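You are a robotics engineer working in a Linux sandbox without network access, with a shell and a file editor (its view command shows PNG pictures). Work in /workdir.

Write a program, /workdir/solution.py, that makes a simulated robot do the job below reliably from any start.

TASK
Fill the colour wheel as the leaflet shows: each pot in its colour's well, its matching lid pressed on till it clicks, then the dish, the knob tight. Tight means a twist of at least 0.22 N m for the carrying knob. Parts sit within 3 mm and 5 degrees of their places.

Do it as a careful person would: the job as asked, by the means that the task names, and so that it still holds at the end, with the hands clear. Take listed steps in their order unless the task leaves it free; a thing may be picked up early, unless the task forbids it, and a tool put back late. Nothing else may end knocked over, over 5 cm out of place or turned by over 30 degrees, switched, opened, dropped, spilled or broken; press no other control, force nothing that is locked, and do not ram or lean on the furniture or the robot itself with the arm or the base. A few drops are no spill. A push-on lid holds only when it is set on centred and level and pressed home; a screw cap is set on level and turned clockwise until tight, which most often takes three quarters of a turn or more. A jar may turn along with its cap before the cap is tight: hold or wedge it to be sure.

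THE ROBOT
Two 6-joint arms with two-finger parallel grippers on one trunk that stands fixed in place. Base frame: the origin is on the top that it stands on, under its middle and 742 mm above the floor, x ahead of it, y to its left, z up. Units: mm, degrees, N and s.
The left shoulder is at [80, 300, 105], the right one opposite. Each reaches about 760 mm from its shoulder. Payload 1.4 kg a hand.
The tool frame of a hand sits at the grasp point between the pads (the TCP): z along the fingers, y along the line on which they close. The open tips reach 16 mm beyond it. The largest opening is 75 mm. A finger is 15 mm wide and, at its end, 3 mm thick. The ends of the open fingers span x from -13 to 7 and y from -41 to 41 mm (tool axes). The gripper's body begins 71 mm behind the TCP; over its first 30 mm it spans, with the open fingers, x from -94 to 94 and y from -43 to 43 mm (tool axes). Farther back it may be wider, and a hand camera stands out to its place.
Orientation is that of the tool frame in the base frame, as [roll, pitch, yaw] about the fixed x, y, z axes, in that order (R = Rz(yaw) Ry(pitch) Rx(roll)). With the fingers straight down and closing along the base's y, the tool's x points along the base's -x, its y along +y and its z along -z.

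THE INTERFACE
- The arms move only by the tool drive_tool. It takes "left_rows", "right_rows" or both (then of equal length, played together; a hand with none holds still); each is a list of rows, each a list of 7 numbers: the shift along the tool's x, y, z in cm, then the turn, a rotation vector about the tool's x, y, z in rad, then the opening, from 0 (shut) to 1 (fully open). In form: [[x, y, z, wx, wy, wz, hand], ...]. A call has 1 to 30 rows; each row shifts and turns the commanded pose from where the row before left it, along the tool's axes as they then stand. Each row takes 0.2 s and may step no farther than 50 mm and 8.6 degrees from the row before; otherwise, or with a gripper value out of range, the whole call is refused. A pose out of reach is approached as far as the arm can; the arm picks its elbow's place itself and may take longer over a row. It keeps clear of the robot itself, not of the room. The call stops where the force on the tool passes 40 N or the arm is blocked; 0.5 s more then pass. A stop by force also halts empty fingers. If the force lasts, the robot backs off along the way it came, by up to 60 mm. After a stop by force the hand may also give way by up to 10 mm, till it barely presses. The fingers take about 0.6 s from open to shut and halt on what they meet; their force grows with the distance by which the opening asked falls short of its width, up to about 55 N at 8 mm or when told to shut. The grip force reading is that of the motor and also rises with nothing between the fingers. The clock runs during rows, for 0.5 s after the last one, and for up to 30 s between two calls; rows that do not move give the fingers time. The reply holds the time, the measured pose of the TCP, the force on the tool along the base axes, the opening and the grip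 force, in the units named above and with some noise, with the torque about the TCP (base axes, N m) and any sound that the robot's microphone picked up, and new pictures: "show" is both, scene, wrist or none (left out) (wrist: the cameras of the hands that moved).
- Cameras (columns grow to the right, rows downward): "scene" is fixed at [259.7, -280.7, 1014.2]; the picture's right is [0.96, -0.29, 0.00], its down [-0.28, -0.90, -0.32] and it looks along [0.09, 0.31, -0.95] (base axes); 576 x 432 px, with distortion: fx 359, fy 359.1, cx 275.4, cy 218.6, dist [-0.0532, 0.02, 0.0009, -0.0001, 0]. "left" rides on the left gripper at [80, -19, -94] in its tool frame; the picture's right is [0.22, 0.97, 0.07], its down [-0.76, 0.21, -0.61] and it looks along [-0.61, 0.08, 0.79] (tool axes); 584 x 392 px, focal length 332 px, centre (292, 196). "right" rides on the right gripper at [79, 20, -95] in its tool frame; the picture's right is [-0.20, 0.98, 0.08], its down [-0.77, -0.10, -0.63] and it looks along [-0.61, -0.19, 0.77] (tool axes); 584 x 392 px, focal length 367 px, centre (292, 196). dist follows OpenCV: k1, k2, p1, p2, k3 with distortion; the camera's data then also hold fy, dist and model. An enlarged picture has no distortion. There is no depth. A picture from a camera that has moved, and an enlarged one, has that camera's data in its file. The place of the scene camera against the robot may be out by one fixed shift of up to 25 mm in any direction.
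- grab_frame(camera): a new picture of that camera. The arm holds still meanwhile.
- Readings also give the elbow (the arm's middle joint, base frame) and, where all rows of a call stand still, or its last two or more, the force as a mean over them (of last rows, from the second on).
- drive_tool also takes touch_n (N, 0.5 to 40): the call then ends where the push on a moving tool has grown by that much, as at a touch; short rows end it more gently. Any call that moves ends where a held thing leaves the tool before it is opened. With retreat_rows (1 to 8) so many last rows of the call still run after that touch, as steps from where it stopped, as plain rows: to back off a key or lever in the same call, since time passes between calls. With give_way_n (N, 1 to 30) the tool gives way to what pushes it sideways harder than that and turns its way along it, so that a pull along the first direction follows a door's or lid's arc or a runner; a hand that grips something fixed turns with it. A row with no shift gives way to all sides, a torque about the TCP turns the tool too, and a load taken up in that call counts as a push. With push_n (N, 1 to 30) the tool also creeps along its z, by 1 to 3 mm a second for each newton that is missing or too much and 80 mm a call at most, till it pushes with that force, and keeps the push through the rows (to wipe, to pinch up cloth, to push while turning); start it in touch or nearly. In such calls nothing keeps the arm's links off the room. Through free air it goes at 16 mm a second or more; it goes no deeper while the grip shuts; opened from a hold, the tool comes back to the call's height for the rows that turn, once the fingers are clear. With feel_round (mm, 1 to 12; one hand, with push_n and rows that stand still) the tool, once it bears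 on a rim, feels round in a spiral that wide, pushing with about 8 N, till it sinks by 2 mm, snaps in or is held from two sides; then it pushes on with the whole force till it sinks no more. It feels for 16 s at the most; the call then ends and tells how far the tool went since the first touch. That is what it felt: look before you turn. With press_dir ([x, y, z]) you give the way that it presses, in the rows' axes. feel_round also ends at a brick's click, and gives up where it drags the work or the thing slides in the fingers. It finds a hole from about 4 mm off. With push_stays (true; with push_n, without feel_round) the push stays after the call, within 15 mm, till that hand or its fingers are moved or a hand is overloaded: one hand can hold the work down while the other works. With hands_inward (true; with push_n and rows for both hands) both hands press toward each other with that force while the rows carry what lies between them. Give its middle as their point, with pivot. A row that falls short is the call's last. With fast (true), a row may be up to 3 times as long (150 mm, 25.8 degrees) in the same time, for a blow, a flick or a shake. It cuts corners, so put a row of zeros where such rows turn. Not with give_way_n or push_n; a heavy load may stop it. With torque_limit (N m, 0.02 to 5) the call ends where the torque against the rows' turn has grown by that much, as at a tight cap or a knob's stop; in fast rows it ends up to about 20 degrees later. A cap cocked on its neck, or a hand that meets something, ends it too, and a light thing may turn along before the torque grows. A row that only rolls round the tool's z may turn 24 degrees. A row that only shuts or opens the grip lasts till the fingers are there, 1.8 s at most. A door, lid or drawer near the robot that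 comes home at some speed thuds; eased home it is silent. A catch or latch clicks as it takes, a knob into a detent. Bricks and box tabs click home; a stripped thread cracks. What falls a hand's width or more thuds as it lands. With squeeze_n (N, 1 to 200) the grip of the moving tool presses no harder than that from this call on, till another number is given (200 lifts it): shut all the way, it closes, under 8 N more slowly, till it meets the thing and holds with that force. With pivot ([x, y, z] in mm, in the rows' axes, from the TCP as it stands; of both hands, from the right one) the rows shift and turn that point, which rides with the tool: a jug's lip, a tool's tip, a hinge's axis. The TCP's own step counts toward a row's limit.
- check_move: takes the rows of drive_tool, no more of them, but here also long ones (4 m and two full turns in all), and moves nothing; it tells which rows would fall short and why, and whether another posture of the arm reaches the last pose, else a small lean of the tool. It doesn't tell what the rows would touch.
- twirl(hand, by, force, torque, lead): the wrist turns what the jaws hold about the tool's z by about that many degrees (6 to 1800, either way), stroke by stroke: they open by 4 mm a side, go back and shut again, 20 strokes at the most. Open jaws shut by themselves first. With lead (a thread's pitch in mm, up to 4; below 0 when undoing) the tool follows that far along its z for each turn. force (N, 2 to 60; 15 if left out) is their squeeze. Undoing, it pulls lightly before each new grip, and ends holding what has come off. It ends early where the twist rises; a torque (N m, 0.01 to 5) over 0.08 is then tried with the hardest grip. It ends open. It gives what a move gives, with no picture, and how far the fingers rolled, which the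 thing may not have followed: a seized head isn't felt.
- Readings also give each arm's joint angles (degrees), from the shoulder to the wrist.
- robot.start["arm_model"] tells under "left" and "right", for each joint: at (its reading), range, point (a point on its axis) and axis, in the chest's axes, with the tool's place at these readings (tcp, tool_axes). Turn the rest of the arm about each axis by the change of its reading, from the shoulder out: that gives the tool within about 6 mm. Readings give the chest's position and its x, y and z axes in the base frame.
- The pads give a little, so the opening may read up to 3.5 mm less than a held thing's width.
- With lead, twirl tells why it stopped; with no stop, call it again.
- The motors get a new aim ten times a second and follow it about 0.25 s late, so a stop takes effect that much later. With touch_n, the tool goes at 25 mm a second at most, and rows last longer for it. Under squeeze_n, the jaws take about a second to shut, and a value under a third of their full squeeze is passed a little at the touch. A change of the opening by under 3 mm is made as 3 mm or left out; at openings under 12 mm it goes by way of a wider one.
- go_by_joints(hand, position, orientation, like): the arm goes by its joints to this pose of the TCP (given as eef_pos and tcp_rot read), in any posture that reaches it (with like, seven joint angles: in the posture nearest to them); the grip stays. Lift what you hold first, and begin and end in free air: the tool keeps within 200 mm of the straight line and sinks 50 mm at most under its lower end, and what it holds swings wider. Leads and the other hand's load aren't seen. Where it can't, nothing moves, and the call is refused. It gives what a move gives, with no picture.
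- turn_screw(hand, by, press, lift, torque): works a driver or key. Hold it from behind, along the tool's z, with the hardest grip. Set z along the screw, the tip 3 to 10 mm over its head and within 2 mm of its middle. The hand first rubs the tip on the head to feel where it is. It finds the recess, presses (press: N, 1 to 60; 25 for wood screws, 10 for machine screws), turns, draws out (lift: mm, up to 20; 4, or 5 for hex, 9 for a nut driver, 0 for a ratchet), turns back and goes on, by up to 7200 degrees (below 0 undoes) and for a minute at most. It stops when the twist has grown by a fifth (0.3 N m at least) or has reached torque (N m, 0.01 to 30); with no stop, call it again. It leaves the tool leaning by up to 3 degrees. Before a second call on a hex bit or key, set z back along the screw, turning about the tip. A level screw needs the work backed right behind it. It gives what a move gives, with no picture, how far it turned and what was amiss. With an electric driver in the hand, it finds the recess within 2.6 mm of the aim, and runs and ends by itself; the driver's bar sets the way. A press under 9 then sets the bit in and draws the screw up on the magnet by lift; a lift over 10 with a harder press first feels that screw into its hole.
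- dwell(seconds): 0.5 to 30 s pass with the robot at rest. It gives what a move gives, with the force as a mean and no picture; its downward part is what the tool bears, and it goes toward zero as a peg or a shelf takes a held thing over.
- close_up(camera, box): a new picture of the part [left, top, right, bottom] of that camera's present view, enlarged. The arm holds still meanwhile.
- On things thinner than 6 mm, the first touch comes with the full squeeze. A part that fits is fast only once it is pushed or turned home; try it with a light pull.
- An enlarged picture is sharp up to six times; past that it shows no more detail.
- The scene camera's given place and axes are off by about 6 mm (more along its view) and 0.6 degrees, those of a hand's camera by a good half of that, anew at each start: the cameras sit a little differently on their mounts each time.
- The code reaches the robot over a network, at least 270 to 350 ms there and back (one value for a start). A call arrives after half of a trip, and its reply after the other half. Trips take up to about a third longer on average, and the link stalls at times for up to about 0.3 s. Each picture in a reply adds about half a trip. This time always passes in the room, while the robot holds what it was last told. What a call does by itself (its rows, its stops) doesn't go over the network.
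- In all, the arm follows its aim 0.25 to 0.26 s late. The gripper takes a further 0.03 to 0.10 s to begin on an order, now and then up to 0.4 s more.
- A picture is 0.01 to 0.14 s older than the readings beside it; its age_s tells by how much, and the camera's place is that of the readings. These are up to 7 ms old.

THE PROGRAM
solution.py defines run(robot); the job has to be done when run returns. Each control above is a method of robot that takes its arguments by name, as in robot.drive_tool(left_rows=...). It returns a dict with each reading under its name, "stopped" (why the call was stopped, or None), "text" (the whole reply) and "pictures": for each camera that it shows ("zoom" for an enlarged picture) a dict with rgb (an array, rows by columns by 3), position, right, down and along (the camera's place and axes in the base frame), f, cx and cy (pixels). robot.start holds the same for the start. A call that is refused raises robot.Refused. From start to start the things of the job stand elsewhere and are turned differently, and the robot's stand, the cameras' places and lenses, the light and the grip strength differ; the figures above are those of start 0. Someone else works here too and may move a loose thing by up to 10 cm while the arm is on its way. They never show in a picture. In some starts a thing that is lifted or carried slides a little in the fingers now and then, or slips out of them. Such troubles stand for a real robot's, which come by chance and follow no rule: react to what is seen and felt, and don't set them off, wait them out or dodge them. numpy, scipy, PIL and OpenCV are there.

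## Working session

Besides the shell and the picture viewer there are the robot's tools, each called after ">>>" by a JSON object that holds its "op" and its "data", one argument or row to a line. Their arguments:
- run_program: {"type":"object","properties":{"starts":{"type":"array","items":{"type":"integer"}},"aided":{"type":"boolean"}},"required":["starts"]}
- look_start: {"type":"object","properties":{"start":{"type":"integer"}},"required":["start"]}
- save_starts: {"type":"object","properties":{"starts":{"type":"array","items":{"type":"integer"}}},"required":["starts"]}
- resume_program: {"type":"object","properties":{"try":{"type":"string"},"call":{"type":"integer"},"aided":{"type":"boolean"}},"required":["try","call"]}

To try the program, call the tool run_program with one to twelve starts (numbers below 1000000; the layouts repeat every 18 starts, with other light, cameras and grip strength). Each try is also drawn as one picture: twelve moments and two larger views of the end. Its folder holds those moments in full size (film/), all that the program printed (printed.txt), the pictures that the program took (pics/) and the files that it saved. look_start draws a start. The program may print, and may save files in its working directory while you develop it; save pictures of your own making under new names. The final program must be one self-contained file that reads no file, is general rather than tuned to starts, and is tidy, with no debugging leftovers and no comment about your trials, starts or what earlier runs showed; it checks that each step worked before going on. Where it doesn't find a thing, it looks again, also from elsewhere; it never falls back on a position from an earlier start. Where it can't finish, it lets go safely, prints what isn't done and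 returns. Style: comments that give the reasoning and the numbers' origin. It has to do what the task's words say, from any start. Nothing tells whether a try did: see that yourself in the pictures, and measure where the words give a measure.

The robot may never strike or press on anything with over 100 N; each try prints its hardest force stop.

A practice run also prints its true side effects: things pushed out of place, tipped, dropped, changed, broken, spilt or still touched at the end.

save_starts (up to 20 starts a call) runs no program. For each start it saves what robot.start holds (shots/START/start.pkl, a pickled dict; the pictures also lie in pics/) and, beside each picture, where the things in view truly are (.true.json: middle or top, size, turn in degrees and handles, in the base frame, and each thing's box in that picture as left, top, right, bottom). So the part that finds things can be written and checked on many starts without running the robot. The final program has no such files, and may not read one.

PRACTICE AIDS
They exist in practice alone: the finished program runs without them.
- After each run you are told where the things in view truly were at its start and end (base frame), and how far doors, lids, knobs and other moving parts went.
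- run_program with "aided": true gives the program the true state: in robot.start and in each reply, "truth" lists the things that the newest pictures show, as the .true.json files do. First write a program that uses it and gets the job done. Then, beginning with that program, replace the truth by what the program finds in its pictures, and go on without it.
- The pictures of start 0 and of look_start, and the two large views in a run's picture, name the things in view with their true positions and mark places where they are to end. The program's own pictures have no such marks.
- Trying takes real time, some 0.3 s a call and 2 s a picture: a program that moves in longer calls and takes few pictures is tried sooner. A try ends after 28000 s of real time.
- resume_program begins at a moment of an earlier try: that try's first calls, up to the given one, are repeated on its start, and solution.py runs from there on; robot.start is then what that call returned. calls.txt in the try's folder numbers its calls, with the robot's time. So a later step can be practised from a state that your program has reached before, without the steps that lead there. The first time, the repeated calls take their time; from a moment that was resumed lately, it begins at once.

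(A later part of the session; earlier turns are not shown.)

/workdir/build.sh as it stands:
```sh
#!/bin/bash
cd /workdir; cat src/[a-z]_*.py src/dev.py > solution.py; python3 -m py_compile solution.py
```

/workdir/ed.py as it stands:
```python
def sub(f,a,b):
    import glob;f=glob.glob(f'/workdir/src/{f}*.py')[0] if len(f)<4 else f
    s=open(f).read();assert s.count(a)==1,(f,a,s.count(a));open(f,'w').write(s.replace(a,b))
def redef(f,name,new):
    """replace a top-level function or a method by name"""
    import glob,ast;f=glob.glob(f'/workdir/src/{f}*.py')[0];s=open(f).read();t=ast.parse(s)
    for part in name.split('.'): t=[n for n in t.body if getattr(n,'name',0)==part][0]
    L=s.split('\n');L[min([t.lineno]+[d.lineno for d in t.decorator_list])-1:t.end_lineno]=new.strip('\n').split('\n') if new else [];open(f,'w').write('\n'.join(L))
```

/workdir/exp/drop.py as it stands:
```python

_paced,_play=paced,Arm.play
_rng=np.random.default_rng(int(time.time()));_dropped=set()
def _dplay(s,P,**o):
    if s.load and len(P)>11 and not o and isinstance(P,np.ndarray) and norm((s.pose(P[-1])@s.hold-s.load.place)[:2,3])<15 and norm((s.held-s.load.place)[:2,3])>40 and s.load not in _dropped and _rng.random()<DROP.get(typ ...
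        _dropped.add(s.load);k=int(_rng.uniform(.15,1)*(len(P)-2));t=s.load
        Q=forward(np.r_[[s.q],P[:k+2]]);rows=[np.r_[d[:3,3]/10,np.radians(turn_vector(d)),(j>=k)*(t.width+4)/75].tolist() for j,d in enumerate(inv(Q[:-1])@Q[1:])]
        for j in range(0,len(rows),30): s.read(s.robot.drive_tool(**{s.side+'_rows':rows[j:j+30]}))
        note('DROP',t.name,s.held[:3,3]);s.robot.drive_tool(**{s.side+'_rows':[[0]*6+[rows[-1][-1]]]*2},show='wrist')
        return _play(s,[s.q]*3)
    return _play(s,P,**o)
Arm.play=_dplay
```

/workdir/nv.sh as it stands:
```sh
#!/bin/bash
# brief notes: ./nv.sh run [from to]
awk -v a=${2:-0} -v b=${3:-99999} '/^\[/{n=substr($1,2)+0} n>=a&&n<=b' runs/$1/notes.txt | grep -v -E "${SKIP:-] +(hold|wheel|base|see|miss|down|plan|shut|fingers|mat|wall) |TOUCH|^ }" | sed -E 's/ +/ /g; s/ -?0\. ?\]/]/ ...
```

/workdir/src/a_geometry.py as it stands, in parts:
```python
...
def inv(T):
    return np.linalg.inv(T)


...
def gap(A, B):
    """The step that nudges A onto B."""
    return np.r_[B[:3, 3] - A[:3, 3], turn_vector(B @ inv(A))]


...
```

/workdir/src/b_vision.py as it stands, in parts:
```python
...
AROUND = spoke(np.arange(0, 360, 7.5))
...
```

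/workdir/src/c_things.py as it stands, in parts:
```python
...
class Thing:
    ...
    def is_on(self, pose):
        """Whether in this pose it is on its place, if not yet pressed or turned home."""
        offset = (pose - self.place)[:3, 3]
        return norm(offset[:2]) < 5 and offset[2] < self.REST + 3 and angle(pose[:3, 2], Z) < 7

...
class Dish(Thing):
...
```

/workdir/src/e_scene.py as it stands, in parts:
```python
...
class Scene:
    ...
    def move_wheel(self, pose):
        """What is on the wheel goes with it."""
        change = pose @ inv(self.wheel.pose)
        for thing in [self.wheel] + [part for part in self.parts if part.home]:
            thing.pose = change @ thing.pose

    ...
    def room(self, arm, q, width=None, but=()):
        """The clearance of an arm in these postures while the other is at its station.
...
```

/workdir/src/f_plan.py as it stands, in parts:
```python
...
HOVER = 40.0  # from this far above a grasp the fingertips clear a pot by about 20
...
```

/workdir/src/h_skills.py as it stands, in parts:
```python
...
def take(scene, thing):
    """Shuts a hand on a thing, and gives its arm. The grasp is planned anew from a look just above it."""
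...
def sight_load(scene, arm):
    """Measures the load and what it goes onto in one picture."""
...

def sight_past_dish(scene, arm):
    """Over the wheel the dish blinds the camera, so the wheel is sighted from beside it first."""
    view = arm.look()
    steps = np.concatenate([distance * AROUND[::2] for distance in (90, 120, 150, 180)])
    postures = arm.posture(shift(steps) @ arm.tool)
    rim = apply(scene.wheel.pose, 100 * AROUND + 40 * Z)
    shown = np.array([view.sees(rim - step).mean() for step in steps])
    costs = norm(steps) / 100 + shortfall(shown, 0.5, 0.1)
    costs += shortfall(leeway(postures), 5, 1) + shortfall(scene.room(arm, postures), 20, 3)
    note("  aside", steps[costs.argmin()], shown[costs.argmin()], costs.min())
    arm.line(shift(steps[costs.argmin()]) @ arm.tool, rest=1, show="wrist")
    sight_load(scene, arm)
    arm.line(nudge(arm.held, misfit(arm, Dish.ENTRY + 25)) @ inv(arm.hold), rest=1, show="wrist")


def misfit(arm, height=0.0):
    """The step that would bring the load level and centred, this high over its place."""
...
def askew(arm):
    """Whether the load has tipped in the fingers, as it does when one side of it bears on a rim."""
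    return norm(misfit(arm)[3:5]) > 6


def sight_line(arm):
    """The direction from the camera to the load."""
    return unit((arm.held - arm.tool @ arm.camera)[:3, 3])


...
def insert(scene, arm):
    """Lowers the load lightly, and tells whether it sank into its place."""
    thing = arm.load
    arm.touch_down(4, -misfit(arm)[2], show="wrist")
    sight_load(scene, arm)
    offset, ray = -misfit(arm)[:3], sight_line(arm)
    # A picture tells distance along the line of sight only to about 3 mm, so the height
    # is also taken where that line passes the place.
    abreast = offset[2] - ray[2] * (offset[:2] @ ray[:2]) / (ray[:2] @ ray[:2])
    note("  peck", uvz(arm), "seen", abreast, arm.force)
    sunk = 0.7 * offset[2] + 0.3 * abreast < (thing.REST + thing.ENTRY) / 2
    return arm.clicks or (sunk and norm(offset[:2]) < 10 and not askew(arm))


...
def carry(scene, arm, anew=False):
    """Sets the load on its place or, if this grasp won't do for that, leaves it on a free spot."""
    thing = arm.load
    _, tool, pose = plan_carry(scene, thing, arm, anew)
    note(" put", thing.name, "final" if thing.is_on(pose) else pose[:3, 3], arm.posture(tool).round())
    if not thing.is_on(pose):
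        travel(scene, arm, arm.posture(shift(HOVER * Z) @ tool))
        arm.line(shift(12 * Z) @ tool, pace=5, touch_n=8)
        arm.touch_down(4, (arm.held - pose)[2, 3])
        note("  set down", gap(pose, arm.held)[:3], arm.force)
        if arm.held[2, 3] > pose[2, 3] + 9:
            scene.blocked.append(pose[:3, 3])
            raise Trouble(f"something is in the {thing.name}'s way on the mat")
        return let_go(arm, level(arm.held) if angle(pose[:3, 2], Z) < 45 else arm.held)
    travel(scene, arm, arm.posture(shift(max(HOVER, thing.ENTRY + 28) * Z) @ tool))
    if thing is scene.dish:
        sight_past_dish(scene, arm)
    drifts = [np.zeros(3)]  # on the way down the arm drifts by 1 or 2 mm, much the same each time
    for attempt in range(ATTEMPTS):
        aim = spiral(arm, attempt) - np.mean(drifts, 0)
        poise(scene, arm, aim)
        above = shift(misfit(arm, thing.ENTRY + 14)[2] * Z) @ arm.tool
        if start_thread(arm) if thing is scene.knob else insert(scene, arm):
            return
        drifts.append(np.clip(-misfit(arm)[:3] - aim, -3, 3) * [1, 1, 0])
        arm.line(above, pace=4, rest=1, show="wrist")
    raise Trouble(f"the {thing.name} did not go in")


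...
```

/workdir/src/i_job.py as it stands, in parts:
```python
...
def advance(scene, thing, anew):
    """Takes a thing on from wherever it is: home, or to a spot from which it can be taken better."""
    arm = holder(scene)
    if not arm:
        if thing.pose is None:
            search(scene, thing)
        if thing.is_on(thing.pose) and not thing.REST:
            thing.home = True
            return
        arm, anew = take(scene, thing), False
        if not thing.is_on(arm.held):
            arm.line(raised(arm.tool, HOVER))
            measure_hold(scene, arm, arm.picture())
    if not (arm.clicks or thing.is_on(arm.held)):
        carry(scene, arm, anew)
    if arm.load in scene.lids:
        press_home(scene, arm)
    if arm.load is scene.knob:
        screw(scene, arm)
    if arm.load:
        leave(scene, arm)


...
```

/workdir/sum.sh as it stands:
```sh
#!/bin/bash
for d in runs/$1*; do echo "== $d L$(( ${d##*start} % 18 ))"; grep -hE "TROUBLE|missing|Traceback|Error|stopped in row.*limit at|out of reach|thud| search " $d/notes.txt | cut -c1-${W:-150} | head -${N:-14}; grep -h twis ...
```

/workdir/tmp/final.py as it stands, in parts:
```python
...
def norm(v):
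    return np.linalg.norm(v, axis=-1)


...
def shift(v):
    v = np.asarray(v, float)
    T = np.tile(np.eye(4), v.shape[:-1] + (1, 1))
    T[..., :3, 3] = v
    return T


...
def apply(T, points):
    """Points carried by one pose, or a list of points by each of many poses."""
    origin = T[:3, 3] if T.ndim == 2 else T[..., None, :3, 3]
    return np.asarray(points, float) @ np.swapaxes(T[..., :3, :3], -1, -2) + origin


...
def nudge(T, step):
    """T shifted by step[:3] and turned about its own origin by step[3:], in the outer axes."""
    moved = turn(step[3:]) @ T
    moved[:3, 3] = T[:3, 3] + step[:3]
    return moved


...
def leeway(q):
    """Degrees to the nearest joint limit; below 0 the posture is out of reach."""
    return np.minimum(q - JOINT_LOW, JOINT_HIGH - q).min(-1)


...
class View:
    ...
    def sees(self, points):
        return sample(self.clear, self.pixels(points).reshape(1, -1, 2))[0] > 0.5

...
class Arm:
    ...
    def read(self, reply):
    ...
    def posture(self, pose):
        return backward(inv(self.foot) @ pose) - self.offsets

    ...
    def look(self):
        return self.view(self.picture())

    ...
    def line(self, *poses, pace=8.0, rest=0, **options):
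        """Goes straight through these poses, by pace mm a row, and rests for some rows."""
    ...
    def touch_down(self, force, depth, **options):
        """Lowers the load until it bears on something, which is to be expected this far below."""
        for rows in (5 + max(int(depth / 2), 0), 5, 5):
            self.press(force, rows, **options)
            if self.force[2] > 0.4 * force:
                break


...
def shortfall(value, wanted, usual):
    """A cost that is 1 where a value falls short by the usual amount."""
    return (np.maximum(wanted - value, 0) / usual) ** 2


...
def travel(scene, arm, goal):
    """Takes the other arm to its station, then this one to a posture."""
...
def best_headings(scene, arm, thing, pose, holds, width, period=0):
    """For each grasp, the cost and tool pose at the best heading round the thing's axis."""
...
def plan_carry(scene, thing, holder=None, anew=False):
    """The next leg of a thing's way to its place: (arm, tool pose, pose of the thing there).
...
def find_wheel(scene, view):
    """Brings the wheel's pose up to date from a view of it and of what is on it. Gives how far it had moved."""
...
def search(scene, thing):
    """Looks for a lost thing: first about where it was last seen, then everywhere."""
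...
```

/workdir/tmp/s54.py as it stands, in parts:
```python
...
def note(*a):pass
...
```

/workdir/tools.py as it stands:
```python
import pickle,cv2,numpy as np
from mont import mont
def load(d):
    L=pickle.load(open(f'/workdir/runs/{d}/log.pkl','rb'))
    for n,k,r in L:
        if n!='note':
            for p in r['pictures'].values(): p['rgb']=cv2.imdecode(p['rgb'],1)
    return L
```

```bash
cd /workdir; ./sum.sh 048;  ./py tmp/s64.py dish 048 | tail -30; grep -h -B3 -A8 "slipped" runs/048_start190/notes.txt | cut -c1-200; grep -B4 -A2 "pose is out" runs/048_start194/notes.txt | cut -c1-160
```

```text
== runs/048_start190 L10
[92 327s] TROUBLE the orange pot slipped out
[102 358s]  search orange pot 3 (np.float64(0.8263888888888888), array([-165. ,  246.4,    0.6]), np.float64(0.5506681438017993))
[298 847s] TROUBLE the orange lid is not where it was
[306 875s]  search orange lid 3 (np.float64(0.7352941176470589), array([ -99.4, -135. ,   -0.8]), np.float64(0.04489392706205693))
[665 1798s]   twist 0.34 33.4
pecks 27 snaps 8 setdowns 2 strokes 18 [672 1816s] cpu 124.41
== runs/048_start191 L11
[613 1643s]   twist 0.36 33.1
pecks 20 snaps 8 setdowns 1 strokes 20 [620 1659s] cpu 113.05
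== runs/048_start193 L13
[602 1572s] TROUBLE the dish did not go in
[720 1915s] TROUBLE the dish did not go in
[902 2434s]   twist 0.35 34.8
pecks 87 snaps 8 setdowns 3 strokes 19 [909 2452s] cpu 164.75
== runs/048_start194 L14
[452 1119s] TROUBLE a pose is out of reach
[464 1148s] TROUBLE a pose is out of reach
[661 1698s]   twist 0.33 33.6
pecks 37 snaps 8 setdowns 1 strokes 17 [668 1718s] cpu 132.36
== runs/048_start196 L16
[614 1584s]   twist 0.3 34.6
pecks 29 snaps 8 setdowns 0 strokes 20 [624 1619s] cpu 122.5
== runs/048_start197 L17
[263 716s] TROUBLE the orange lid is not where it was
[270 737s]  search orange lid 3 (np.float64(0.7058823529411765), array([ -83.1, -281.5,   -0.8]), np.float64(0.07099840198305486))
[593 1557s]   twist 0.3 34.2
pecks 23 snaps 8 setdowns 1 strokes 14 [601 1578s] cpu 118.45
== runs/048_start200 L2
[597 1556s]   twist 0.33 33.3
pecks 29 snaps 8 setdowns 1 strokes 16 [605 1575s] cpu 131.83
== runs/048_start203 L5
[621 1616s]   twist 0.32 33.1
pecks 23 snaps 8 setdowns 1 strokes 21 [628 1634s] cpu 135.01
190 485 dis r p41 [38 65 34] n 10 in [-3.9 -1.7  0.7 -0.2] from [-5.2 -1.6] drift [4.5 2.9] [3.2 1.4] rim z 21.0 31.9
191 449 dis r p26 [28 77 51] n 2 in [-2.7  0.   3.1  1.3] from [-0.5 -0.2]
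193 475 dis r p33 [30 74 44] n 56 in [-3.1  4.3 30.1 28.3] from [-2.1  5. ] drift [ 1.5 -0.1] [1.8 0.7] rim z 22.4 32.1
193 730 dis r p34 [29 76 42] n 7 in [ 0.2  1.7 -0.2 -0.1] from [-1.3  2.1] drift [ 1.  -0.1] [1.9 0.8] rim z 30.7 31.7
194 513 dis r p34 [33 71 48] n 3 in [-1.2 -1.1 -1.5 -2.1] from [-1.4 -0.3] drift [ 0.6 -0.4] [0.6 0.6] rim z 28.0 28.5
196 450 dis r p34 [33 68 39] n 1 in [-0.9 -0.7 -0.8 -1.3] from [ 0.2 -0. ]
197 477 dis r p42 [34 71 31] n 1 in [-2.9 -0.1  2.3  1.3] from [-0.7  0.4]
200 478 dis r p17 [28 75 59] n 1 in [0.1 0.1 0.  0.1] from [-0.1 -0.4]
203 413 dis r p34 [29 76 44] n 7 in [-0.6  0.5  3.   2.8] from [-2.6  0.9] drift [2.  0.5] [1.6 0.3] rim z 32.6 34.1
[89 321s]    down [0.6 1.2 2.4 0.2 0. 0. ]
[91 324s]    shut 38.0 39.01
[92 327s]     > stopped in row 6 (right hand): the held thing left the tool; the commanded pose is now the measured one
[92 327s] TROUBLE the orange pot slipped out
[102 358s]  search orange pot 3 (np.float64(0.8263888888888888), array([-165. ,  246.4,    0.6]), np.float64(0.5506681438017993))
[102 358s]   plan orange pot  cost 11.15 direct 11.15 stops 11
[106 382s]   plan orange pot  cost 10.47 direct 10.47 stops 11
[106 382s]  take orange pot right [ 72. 52. 64. 5. -14. -12.] pitch 56.55 lean 0.0 tilt 0.55
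[108 387s]    down [ 1.2 0.4 7.8 0.6 -0.1 -0.3]
[112 394s]    shut 38.0 39.01
[114 397s]    hold [-1.1 1.8 -4.2 -0.2 0.9 0.3] 2 [0.31, 0.15, 0.7, 0.17, 0.26]
[114 397s]   plan orange pot held cost 7.39 direct 7.39 stops 1
[451 1116s]    wheel [-0.4 -0.1 -0. -0.2 0.3 -0. ] 0.47
[451 1116s]   peck [ 0.6 -0.3 5.9 -1.2 -7.9] seen 6.47 [-0.4 0.2 3. ]
[452 1119s]    hold [-1.3 0.6 1.5 0.9 -2.6 -0. ] 1 [0.35, 0.36, 0.35, 0.2, 0.33]
[452 1119s]    wheel [-0.4 0.2 0.2 0. -0.2 -0. ] 0.48
[452 1119s] TROUBLE a pose is out of reach
[453 1121s]   plan purple lid held cost 7.14 direct 7.14 stops 1
[453 1121s]  put purple lid final [ -31. 36. 68. 75. -3. -112.]
--
[461 1143s]    bear [1.2 0.2 7.8] [ 0. 0.6 0.4 0.3 -1.7 -0.5] [ 0.6 0.6 1.2 0.2 -0.3 0.5]
[462 1145s]     > heard: snap
[462 1145s]    bear [ 0. 0.9 13. ] [-0. 0.8 0.6 -0.3 -2.3 -0.6] [ 1.7 0.7 -0.7 0.2 -0.3 0.5]
[463 1147s]    eased [ 3.1 -0.7 0.7] [ 2.8 0.1 1.7 0.1 -0.7 0.5]
[464 1148s] TROUBLE a pose is out of reach
[467 1154s]   plan pink lid  cost 12.69 direct 19.38 stops 11
[471 1170s]    see pink lid 0.93 [2.1 1.3 0.9] at [-172.3 -371.3 0.8] tilt 0.17
```

```bash
cd /workdir && SKIP='XXX' ./nv.sh 048_start193 475 780 | grep -E "peck|wheel|check|aside|TROU|put|take" | awk '/peck/{gsub(/[\[\]]/," ");printf "(%s %s %s t%s) ",$4,$5,$6,$8;next}{print "\n"$0}' | grep -v '^$'; echo; SKIP='XXX' ./nv.sh 048_start190 485 545 | grep -E "peck|wheel|check|aside|TROU|put|take" | awk '/peck/{gsub(/[\[\]]/," ");printf "(%s %s %s t%s) ",$4,$5,$6,$8;next}{print "\n"$0}' | grep -v '^$'
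```

```text
[475 1209s] take dish right [ -2. 22. 104. 22. -1. 3.] pitch 33.97 lean 0.0 tilt 0.41
[481 1219s] put dish final [30. 30. 75. 42. -5. -6.]
[483 1224s] aside [ -90. -155.9] 0.19 11.57
[484 1230s] wheel [-0.6 -3.9 2.4 0.3 0.2 -0.2] 0.73
(4.7 0.2 29.6 t-0.5) (3.2 0.6 29.5 t-0.4) (-3. -2.9 30.9 t1.) (1.1 1.3 29.8 t1.) (1.5 0.6 30.3 t-0.3) (0. -2.6 29.6 t1.4) (2.2 3.3 22.4 t-0.1) (-1.2 -2.8 29.5 t1.) (5.1 1.8 29.6 t-0.1) (-3.5 -0.1 30.5 t2.1) (2.2 -3.3 29.7 t-0.1) (-1. 2. 29.8 t1.3) (-3.7 -2.9 31.4 t0.8) (1. -1.4 29.9 t1.) (-0.1 3.3 30.5 t0.1) (0.6 -3.7 29.2 t1.1) (4.2 3.1 29.3 t-0.1) (-6.2 -0.8 30. t1.5) (0.6 -3.8 30.4 t0.9) (-0.6 3. 29.2 t1.1) (-3.3 -3.9 30.4 t0.8) (3.5 0.4 29.5 t1.4) (-4.8 2.7 30.9 t0.8) (1.1 -4.5 30.2 t0.8) (1.4 4. 30.3 t1.6) (-5.5 -1.9 29.9 t0.5) (5.1 -2.6 29.8 t0.9) (-5.2 2.7 31.4 t2.6) 
[602 1572s] TROUBLE the dish did not go in
[603 1574s] put dish final [30. 30. 74. 44. -5. -5.]
[605 1576s] aside [ -90. -155.9] 0.21 10.31
[606 1582s] wheel [ 1.3 1.3 2.2 0.4 0.1 -0.1] 0.69
(3.5 -0.4 29.6 t-0.3) (-1.1 -1.2 29.9 t1.4) (0.3 -0.4 31.2 t0.5) (-0.2 1.1 30.8 t1.7) (-1.2 0.3 31. t0.3) (2.6 -1.1 29.8 t1.3) (0.9 3.7 29.6 t0.3) (-2.7 -2.4 30.8 t1.6) (3.4 1.1 30.7 t0.3) (-3. 1.4 29.6 t1.6) (5. -2.1 30. t-0.4) (-0.2 1.5 29.7 t1.) (-6. -2.4 31.6 t2.2) (6.4 0.1 29.9 t-0.5) (-4. 2.5 30.1 t0.8) (-1.3 -4.8 29.8 t1.1) (4.9 2.2 29.8 t0.1) (-7.5 -1.1 32.1 t2.9) (5. -2.6 29.7 t-0.2) (-2.1 4.3 29.8 t1.4) (-3.4 -3. 31.1 t0.5) (4.8 -0.2 29.6 t0.9) (-4.8 2.2 31.1 t1.9) (3.6 -3.3 30.7 t-0.2) (1.6 4. 30.2 t1.4) (-6.6 -2. 31.1 t2.7) (4.6 -1.9 29.8 t-0.1) (-3.1 4.3 30.1 t1.3) 
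[720 1915s] TROUBLE the dish did not go in
[721 1917s] put dish [ -72.6 -281.6] [ 2. -3. 132. 24. -13. -20.]
[730 1936s] take dish right [ 4. -5. 134. 22. -17. -23.] pitch 34.11 lean 0.0 tilt 0.7
[737 1948s] put dish final [29. 29. 76. 42. -1. 2.]
[739 1954s] aside [ -46.6 -173.9] 0.19 11.57
[740 1959s] wheel [ 3.3 4. 1. 0.4 -0.3 -0.3] 0.6
(4.6 0.9 31.7 t-0.2) (-1. -0.4 31.2 t1.6) (1.3 -1.2 30.8 t-0.1) (-0.8 -0.3 30.7 t0.6) (-3.1 -0.8 31. t1.) (0.4 -1.4 31.4 t1.3) (0.2 1.7 -0.2 t0.4) 
[770 2046s] wheel [ 0.1 0.9 0.5 -0.2 -0.2 0.4] 0.79
[770 2046s] check dish [-0.1 -0. 0. 0. -0.1] 0.63 0.07
[772 2053s] wheel [-1.4 1.3 2. -0.2 0.4] 0.66
[772 2053s] check dish [ 0.3 -0. -0.5 -0.1 -0.2] 0.63 0.1
[775 2073s] take knob right [ 45. 1. 128. 39. 7. 108.] pitch 3.4 lean -0.0 tilt 33.39

[485 1297s] take dish right [ 8. 30. 95. 9. 4. 2.] pitch 41.92 lean 0.0 tilt 0.25
[491 1308s] put dish final [ 44. 38. 65. 34. -11. -16.]
[493 1314s] aside [-115.9 31.1] 0.06 20.34
[494 1318s] wheel [ 4.2 -1. 0.8 -0.1 0. -0.6] 0.33
(5.7 2.6 29.9 t-0.8) (-4.5 0.3 21. t10.1) (8.1 1.1 30.8 t-0.8) (7.8 3.6 31.8 t-0.7) (2.3 1. 31.7 t-0.3) (6.7 1.8 30.2 t0.3) (3.4 2.8 31.9 t-0.2) (0.7 -1.8 31. t1.6) (6.3 2.4 31.6 t-0.5) (-3.9 -1.7 0.7 t2.1) 
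[540 1452s] wheel [-3.8 -0.2 0.9 0.1 -0.2] 0.67
[540 1452s] check dish [-0.4 0.9 1. 0.2 0.7] 0.42 1.09
[543 1461s] wheel [1. 2.4 0.6 0.1 0. 1. ] 0.5
[543 1461s] check dish [-0. 0.1 -0. 0.1 0.1] 0.67 0.08
```

```bash
cd /workdir && cat show.py; ./py show.py 048_start193 all 485,486,487,490,604,606 1 2>&1 | tail -3
```

```text
# ./py show.py run names(comma|all) calls(a-b,c|all) [zoom crop cols]
from lib import *
run,names,calls=sys.argv[1:4];k,crop,cols=[float(x) for x in sys.argv[4:7]] or (1,0,3)
calls=None if calls=='all' else [c for r in calls.split(',') for c in range(int(r.split('-')[0]),int(r.split('-')[-1])+1)]
o=[label(draw(v,it,k,(it[-1][0].middle(it[-1][1]),int(crop)) if crop else None),f'{c} {n}') for n,c,S,v,it,p in shots(run,None if names=='all' else names.split(','),calls)]
mont(o[:30],'tmp/a.png',int(cols))
    run,names,calls=sys.argv[1:4];k,crop,cols=[float(x) for x in sys.argv[4:7]] or (1,0,3)
                                  ^^^^^^^^^^^
ValueError: not enough values to unpack (expected 3, got 1)
```

```bash
cd /workdir && ./py show.py 048_start193 all 484,486,490 1 0 2 2>&1 | tail -3
```

```text
(no output)
```

View /workdir/tmp/a.png

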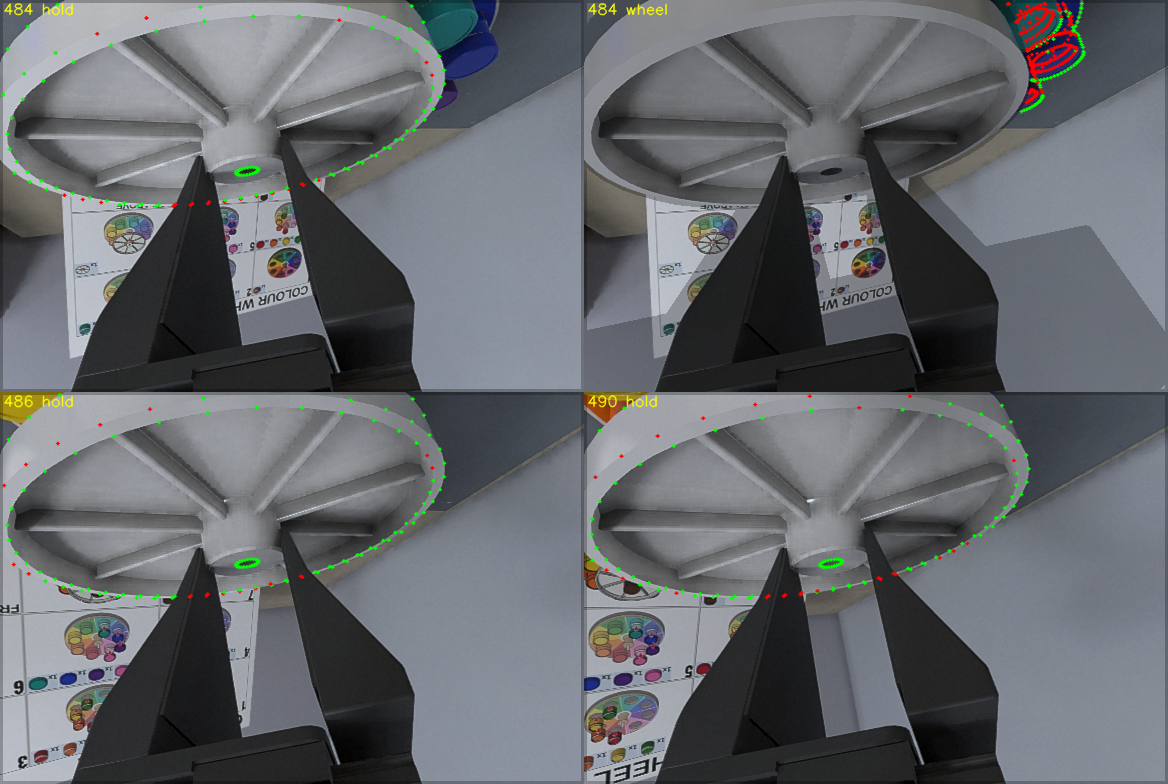

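```bash
cd /workdir && cat > tmp/s70.py <<'EOF'
import glob,re,numpy as np
np.set_printoptions(precision=1,suppress=True)
def vec(l): return np.array(re.search(r'[a-z] +\[([-\d. e+]+)\]',l).group(1).split(),float)
for f in sorted(glob.glob('runs/04[4-9]_*/notes.txt')):
    L=open(f).read().split('\n');k=[i for i,l in enumerate(L) if 'take dish' in l]
    if not k: continue
    out=[];n=0
    for l in L[k[0]:]:
        if ' peck ' in l: n+=1;p=vec(l)
        if 'aside' in l: out.append('sh'+l.split()[-2])
        if ' wheel [' in l:
            if n: out.append(f'n={n} in{p[:2]}');n=0
            out.append(f'W{vec(l)[[0,1,2,5]]}')
        if 'check dish' in l: break
    print(f[14:17],re.sub(r' +',' ',' '.join(out)))
EOF
./py tmp/s70.py
```

```text
184 sh0.12 W[-3.1 1. 2.8 -0.1] sh0.15 n=14 in[4.4 0.2] W[ 1. 0.1 2.2 -0.1] sh0.17 n=14 in[ 3.6 -0.3] W[1.6 0.2 1.5 0.3] n=11 in[ 1.6 -2.9] W[ 1.4 -0.1 0.3 -0.1]
185 sh0.23 W[-2.3 0.5 2.5 -0. ] n=3 in[-0.2 -1.1] W[-0. 0.1 1.4 -0.8]
187 sh0.23 W[-0.9 0.3 3.3 1. ] n=6 in[ 2.3 -2.6] W[ 2.5 -2.3 1.2 0. ]
192 sh0.29 W[1. 0.8 1.2 0.4] n=11 in[-0.9 -0.2] W[ 0. -0.1 1.1 0.7]
182 sh0.48 W[ 0.6 -1.6 0.7 -0.4] n=3 in[-1.7 -0.8] W[-0.7 -1.2 1.4 -0.2]
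183 sh0.12 W[ 5.9 3.9 0.1 -0.6] W[ -2.4 -47.3 4.2 -19.3] sh0.21 W[ 4.2 4. 0.6 -0.3] n=4 in[-3.2 1.2] W[-3. -0.5 0.8 -0. ]
180 sh0.46 W[ 1.8 1. 1.8 -0.9] n=2 in[-1.8 -0.2] W[-1.8 -0.1 0.4 1. ]
181 sh0.46 W[1.4 1.4 0.2 0.7] n=1 in[-0.9 -0.4] W[-0.8 -2.2 -0.1 -0.7]
186 sh0.52 W[-1.1 0.5 0.1 -0.4] n=1 in[-1.1 2.5] W[-0.9 -0.4 0.3 0.7]
188 sh0.17 W[-1.5 -3.9 3.3 0.1] sh0.12 n=28 in[-5.2 4.1] W[ 4.5 8.8 1.5 -1.2] n=2 in[-2.9 -2.6] W[-2.5 -1.9 0.3 0. ]
189 sh0.19 W[ 1.9 2.1 0.6 -0.5] n=2 in[-0.2 -1.9] W[ 1.5 -1.4 0.9 0.4]
195 sh0.38 W[ 2.1 1. 1.2 -0.5] n=2 in[ 0.5 -0.8] W[-0.6 -1.3 0.1 0.2]
190 sh0.06 W[ 4.2 -1. 0.8 -0.6] n=10 in[-3.9 -1.7] W[-3.8 -0.2 0.9 0. ]
191 sh0.44 W[ 2.4 1.3 -0.1 0.5] n=2 in[-2.7 0. ] W[-2.4 -1.1 1.9 0.1]
193 sh0.19 W[-0.6 -3.9 2.4 -0.2] sh0.21 n=28 in[-5.2 2.7] W[ 1.3 1.3 2.2 -0.1] sh0.19 n=28 in[-3.1 4.3] W[ 3.3 4. 1. -0.3] n=7 in[0.2 1.7] W[0.1 0.9 0.5 0.4]
194 sh0.44 W[0.2 4.1 2.4 0.1] n=3 in[-1.2 -1.1] W[ 1.8 -1.3 -0.8 0.5]
196 sh0.25 W[1.4 1.7 2.2 0.3] n=1 in[-0.9 -0.7] W[-0.3 -0.4 0.4 -0.8]
197 sh0.4 W[ 0.4 -2.5 0. -0.1] n=1 in[-2.9 -0.1] W[-2.1 -0.5 0.1 -0. ]
200 sh0.42 W[-1.6 0.1 1.4 0. ] n=1 in[0.1 0.1] W[ 0.6 0.2 1. -0.4]
203 sh0.25 W[ 4.7 -2.5 -2.1 -0.5] n=7 in[-0.6 0.5] W[-1. 1. 1.1 -1.3]
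```

```bash
cd /workdir && ./py - <<'EOF'
from ed import *
redef('h_','sight_past_dish','''
def rehearse(scene, thing):
    """Sights the wheel with the hand still empty, from the posture in which a thing is to be put on it."""
    arm, tool, pose = plan_carry(scene, thing)
    costs, tools = best_headings(scene, arm, thing, pose, (inv(thing.pose) @ tool)[None], thing.width + 10)
    if thing.is_on(pose) and np.isfinite(costs[0]):
        travel(scene, arm, arm.posture(shift(HOVER * Z) @ tools[0]))
        find_wheel(scene, arm.look())


def sight_past_dish(scene, arm):
    """Over the wheel the dish blinds the camera, so the last look at the wheel is from beside it."""
    view, known = arm.look(), scene.wheel.pose
    steps = np.concatenate([distance * AROUND[::2] for distance in (90, 120, 150, 180)])
    postures = arm.posture(shift(steps) @ arm.tool)
    rim = apply(known, 100 * AROUND + 40 * Z)
    shown = np.array([view.sees(rim - step).mean() for step in steps])
    costs = norm(steps) / 100 + shortfall(shown, 0.5, 0.1)
    costs += shortfall(leeway(postures), 5, 1) + shortfall(scene.room(arm, postures), 20, 3)
    note("  aside", steps[costs.argmin()], shown[costs.argmin()], costs.min())
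    arm.line(shift(steps[costs.argmin()]) @ arm.tool, rest=1, show="wrist")
    sight_load(scene, arm)
    # Such a look errs by up to 10 mm, so it counts only for as much as it shows.
    change = gap(known, scene.wheel.pose)
    if norm(change[:2]) < 12:
        scene.move_wheel(nudge(known, shown[costs.argmin()] * change))
    arm.line(nudge(arm.held, misfit(arm, Dish.ENTRY + 25)) @ inv(arm.hold), rest=1, show="wrist")
''')
sub('h_','''    arm.touch_down(4, -misfit(arm)[2], show="wrist")
    sight_load(scene, arm)
    offset, ray = -misfit(arm)[:3], sight_line(arm)
''','''    for force in (4, 8):
        arm.touch_down(force, -misfit(arm)[2], show="wrist")
        sight_load(scene, arm)
        offset, ray = -misfit(arm)[:3], sight_line(arm)
        binding = 5 < offset[2] < thing.ENTRY - 7 and not askew(arm)  # part of the way down the post
        if not binding:
            break
''')
sub('i_','''        arm, anew = take(scene, thing), False
''','''        if thing is scene.dish:
            rehearse(scene, thing)
        arm, anew = take(scene, thing), False
''')
EOF
cat exp.sh; cat exp/p9.py; grep -n "check pink lid" runs/048_start193/notes.txt runs/047_start188/notes.txt runs/044_start184/notes.txt runs/048_start190/notes.txt | cut -c1-80
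```

```text
#!/bin/bash
# ./exp.sh FILE RUN CALL : FILE defines job(scene)
cd /workdir; ./build.sh
python3 - $2 $3 >> solution.py <<'P'
import sys,pickle,zlib,base64;sys.path.insert(0,'/workdir')
from tools import load
L=load(sys.argv[1]);c=int(sys.argv[2])
st=[r[-1] for n,k,r in L if n=='note' and k in('shot','state') and r[1]<=c][-1]
first={'arm_model':L[0][2]['arm_model'],'pictures':{k:{**p,'rgb':p['rgb']*0} for k,p in L[0][2]['pictures'].items()}}
print('import zlib,base64\nRESUME=zlib.decompress(base64.b64decode(%r))\n_job=lambda robot:job(resumed(robot))'%base64.b64encode(zlib.compress(pickle.dumps((st,first)))))
P
cat $1 >> solution.py; python3 -m py_compile solution.py
def job(S):
    old=Scene.refresh
    for n in('yellow','blue','pink'):
        t=[x for x in S.lids if n in x.name][0];flip=lambda P:P@shift(t.height*Z)@DOWN
        def ref(s,v):
            old(s,v)
            if t.pose is not None and t.pose[2,2]>.7 and stage==0: t.pose=flip(t.pose)
        Scene.refresh=ref;t.pose=flip(t.pose)
        try:
            for stage in range(3):
                a=take(S,t);a.line(raised(a.tool,HOVER));measure_hold(S,a,a.picture());carry(S,a,True)
                if t.pose[2,2]>.7: break
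            stage=9
            for a in S.arms:
                c,T=best_headings(S,a,t,t.pose,grasps(t),60)
                for k in np.nonzero(c<15)[0][::3]:
                    travel(S,a,a.posture(raised(T[k],HOVER)));v=a.look();S.refresh(v)
                    if t.pose is None: break
                    shot('flipped',v,[(t,t.pose)])
        except Trouble as e:
            note('TROUBLE',e);back_off(S)
            if holder(S): return
runs/048_start193/notes.txt:544:[470 1191s]   check pink lid [ 0. -0. -0.2 0.2 -
runs/048_start193/notes.txt:553:[472 1198s]   check pink lid [ 0.2 -0.4 -0.3 -0.
runs/047_start188/notes.txt:560:[454 1145s]   check pink lid [-0.3 -0.1 0.2 -0.3
runs/047_start188/notes.txt:569:[456 1151s]   check pink lid [ 0.3 -0.9 -0.6 0.8
runs/044_start184/notes.txt:531:[475 1293s]   check pink lid [-0.3 0. 0. -0.1 -0
runs/044_start184/notes.txt:540:[477 1300s]   check pink lid [ 0.7 -0.6 -0.6 0.1
runs/048_start190/notes.txt:479:[477 1264s]   check pink lid [ 0.8 -0.5 -0.4 -0.
runs/048_start190/notes.txt:488:[479 1272s]   check pink lid [ 0. -0.1 0.3 0.3 -
```

```bash
cd /workdir && ./build.sh && cat exp/drop.py >> solution.py && echo "DROP={'Pot':.15,'Lid':.2,'Dish':.2,'Knob':1}" >> solution.py && python3 -m py_compile solution.py
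```

```text
(no output)
```

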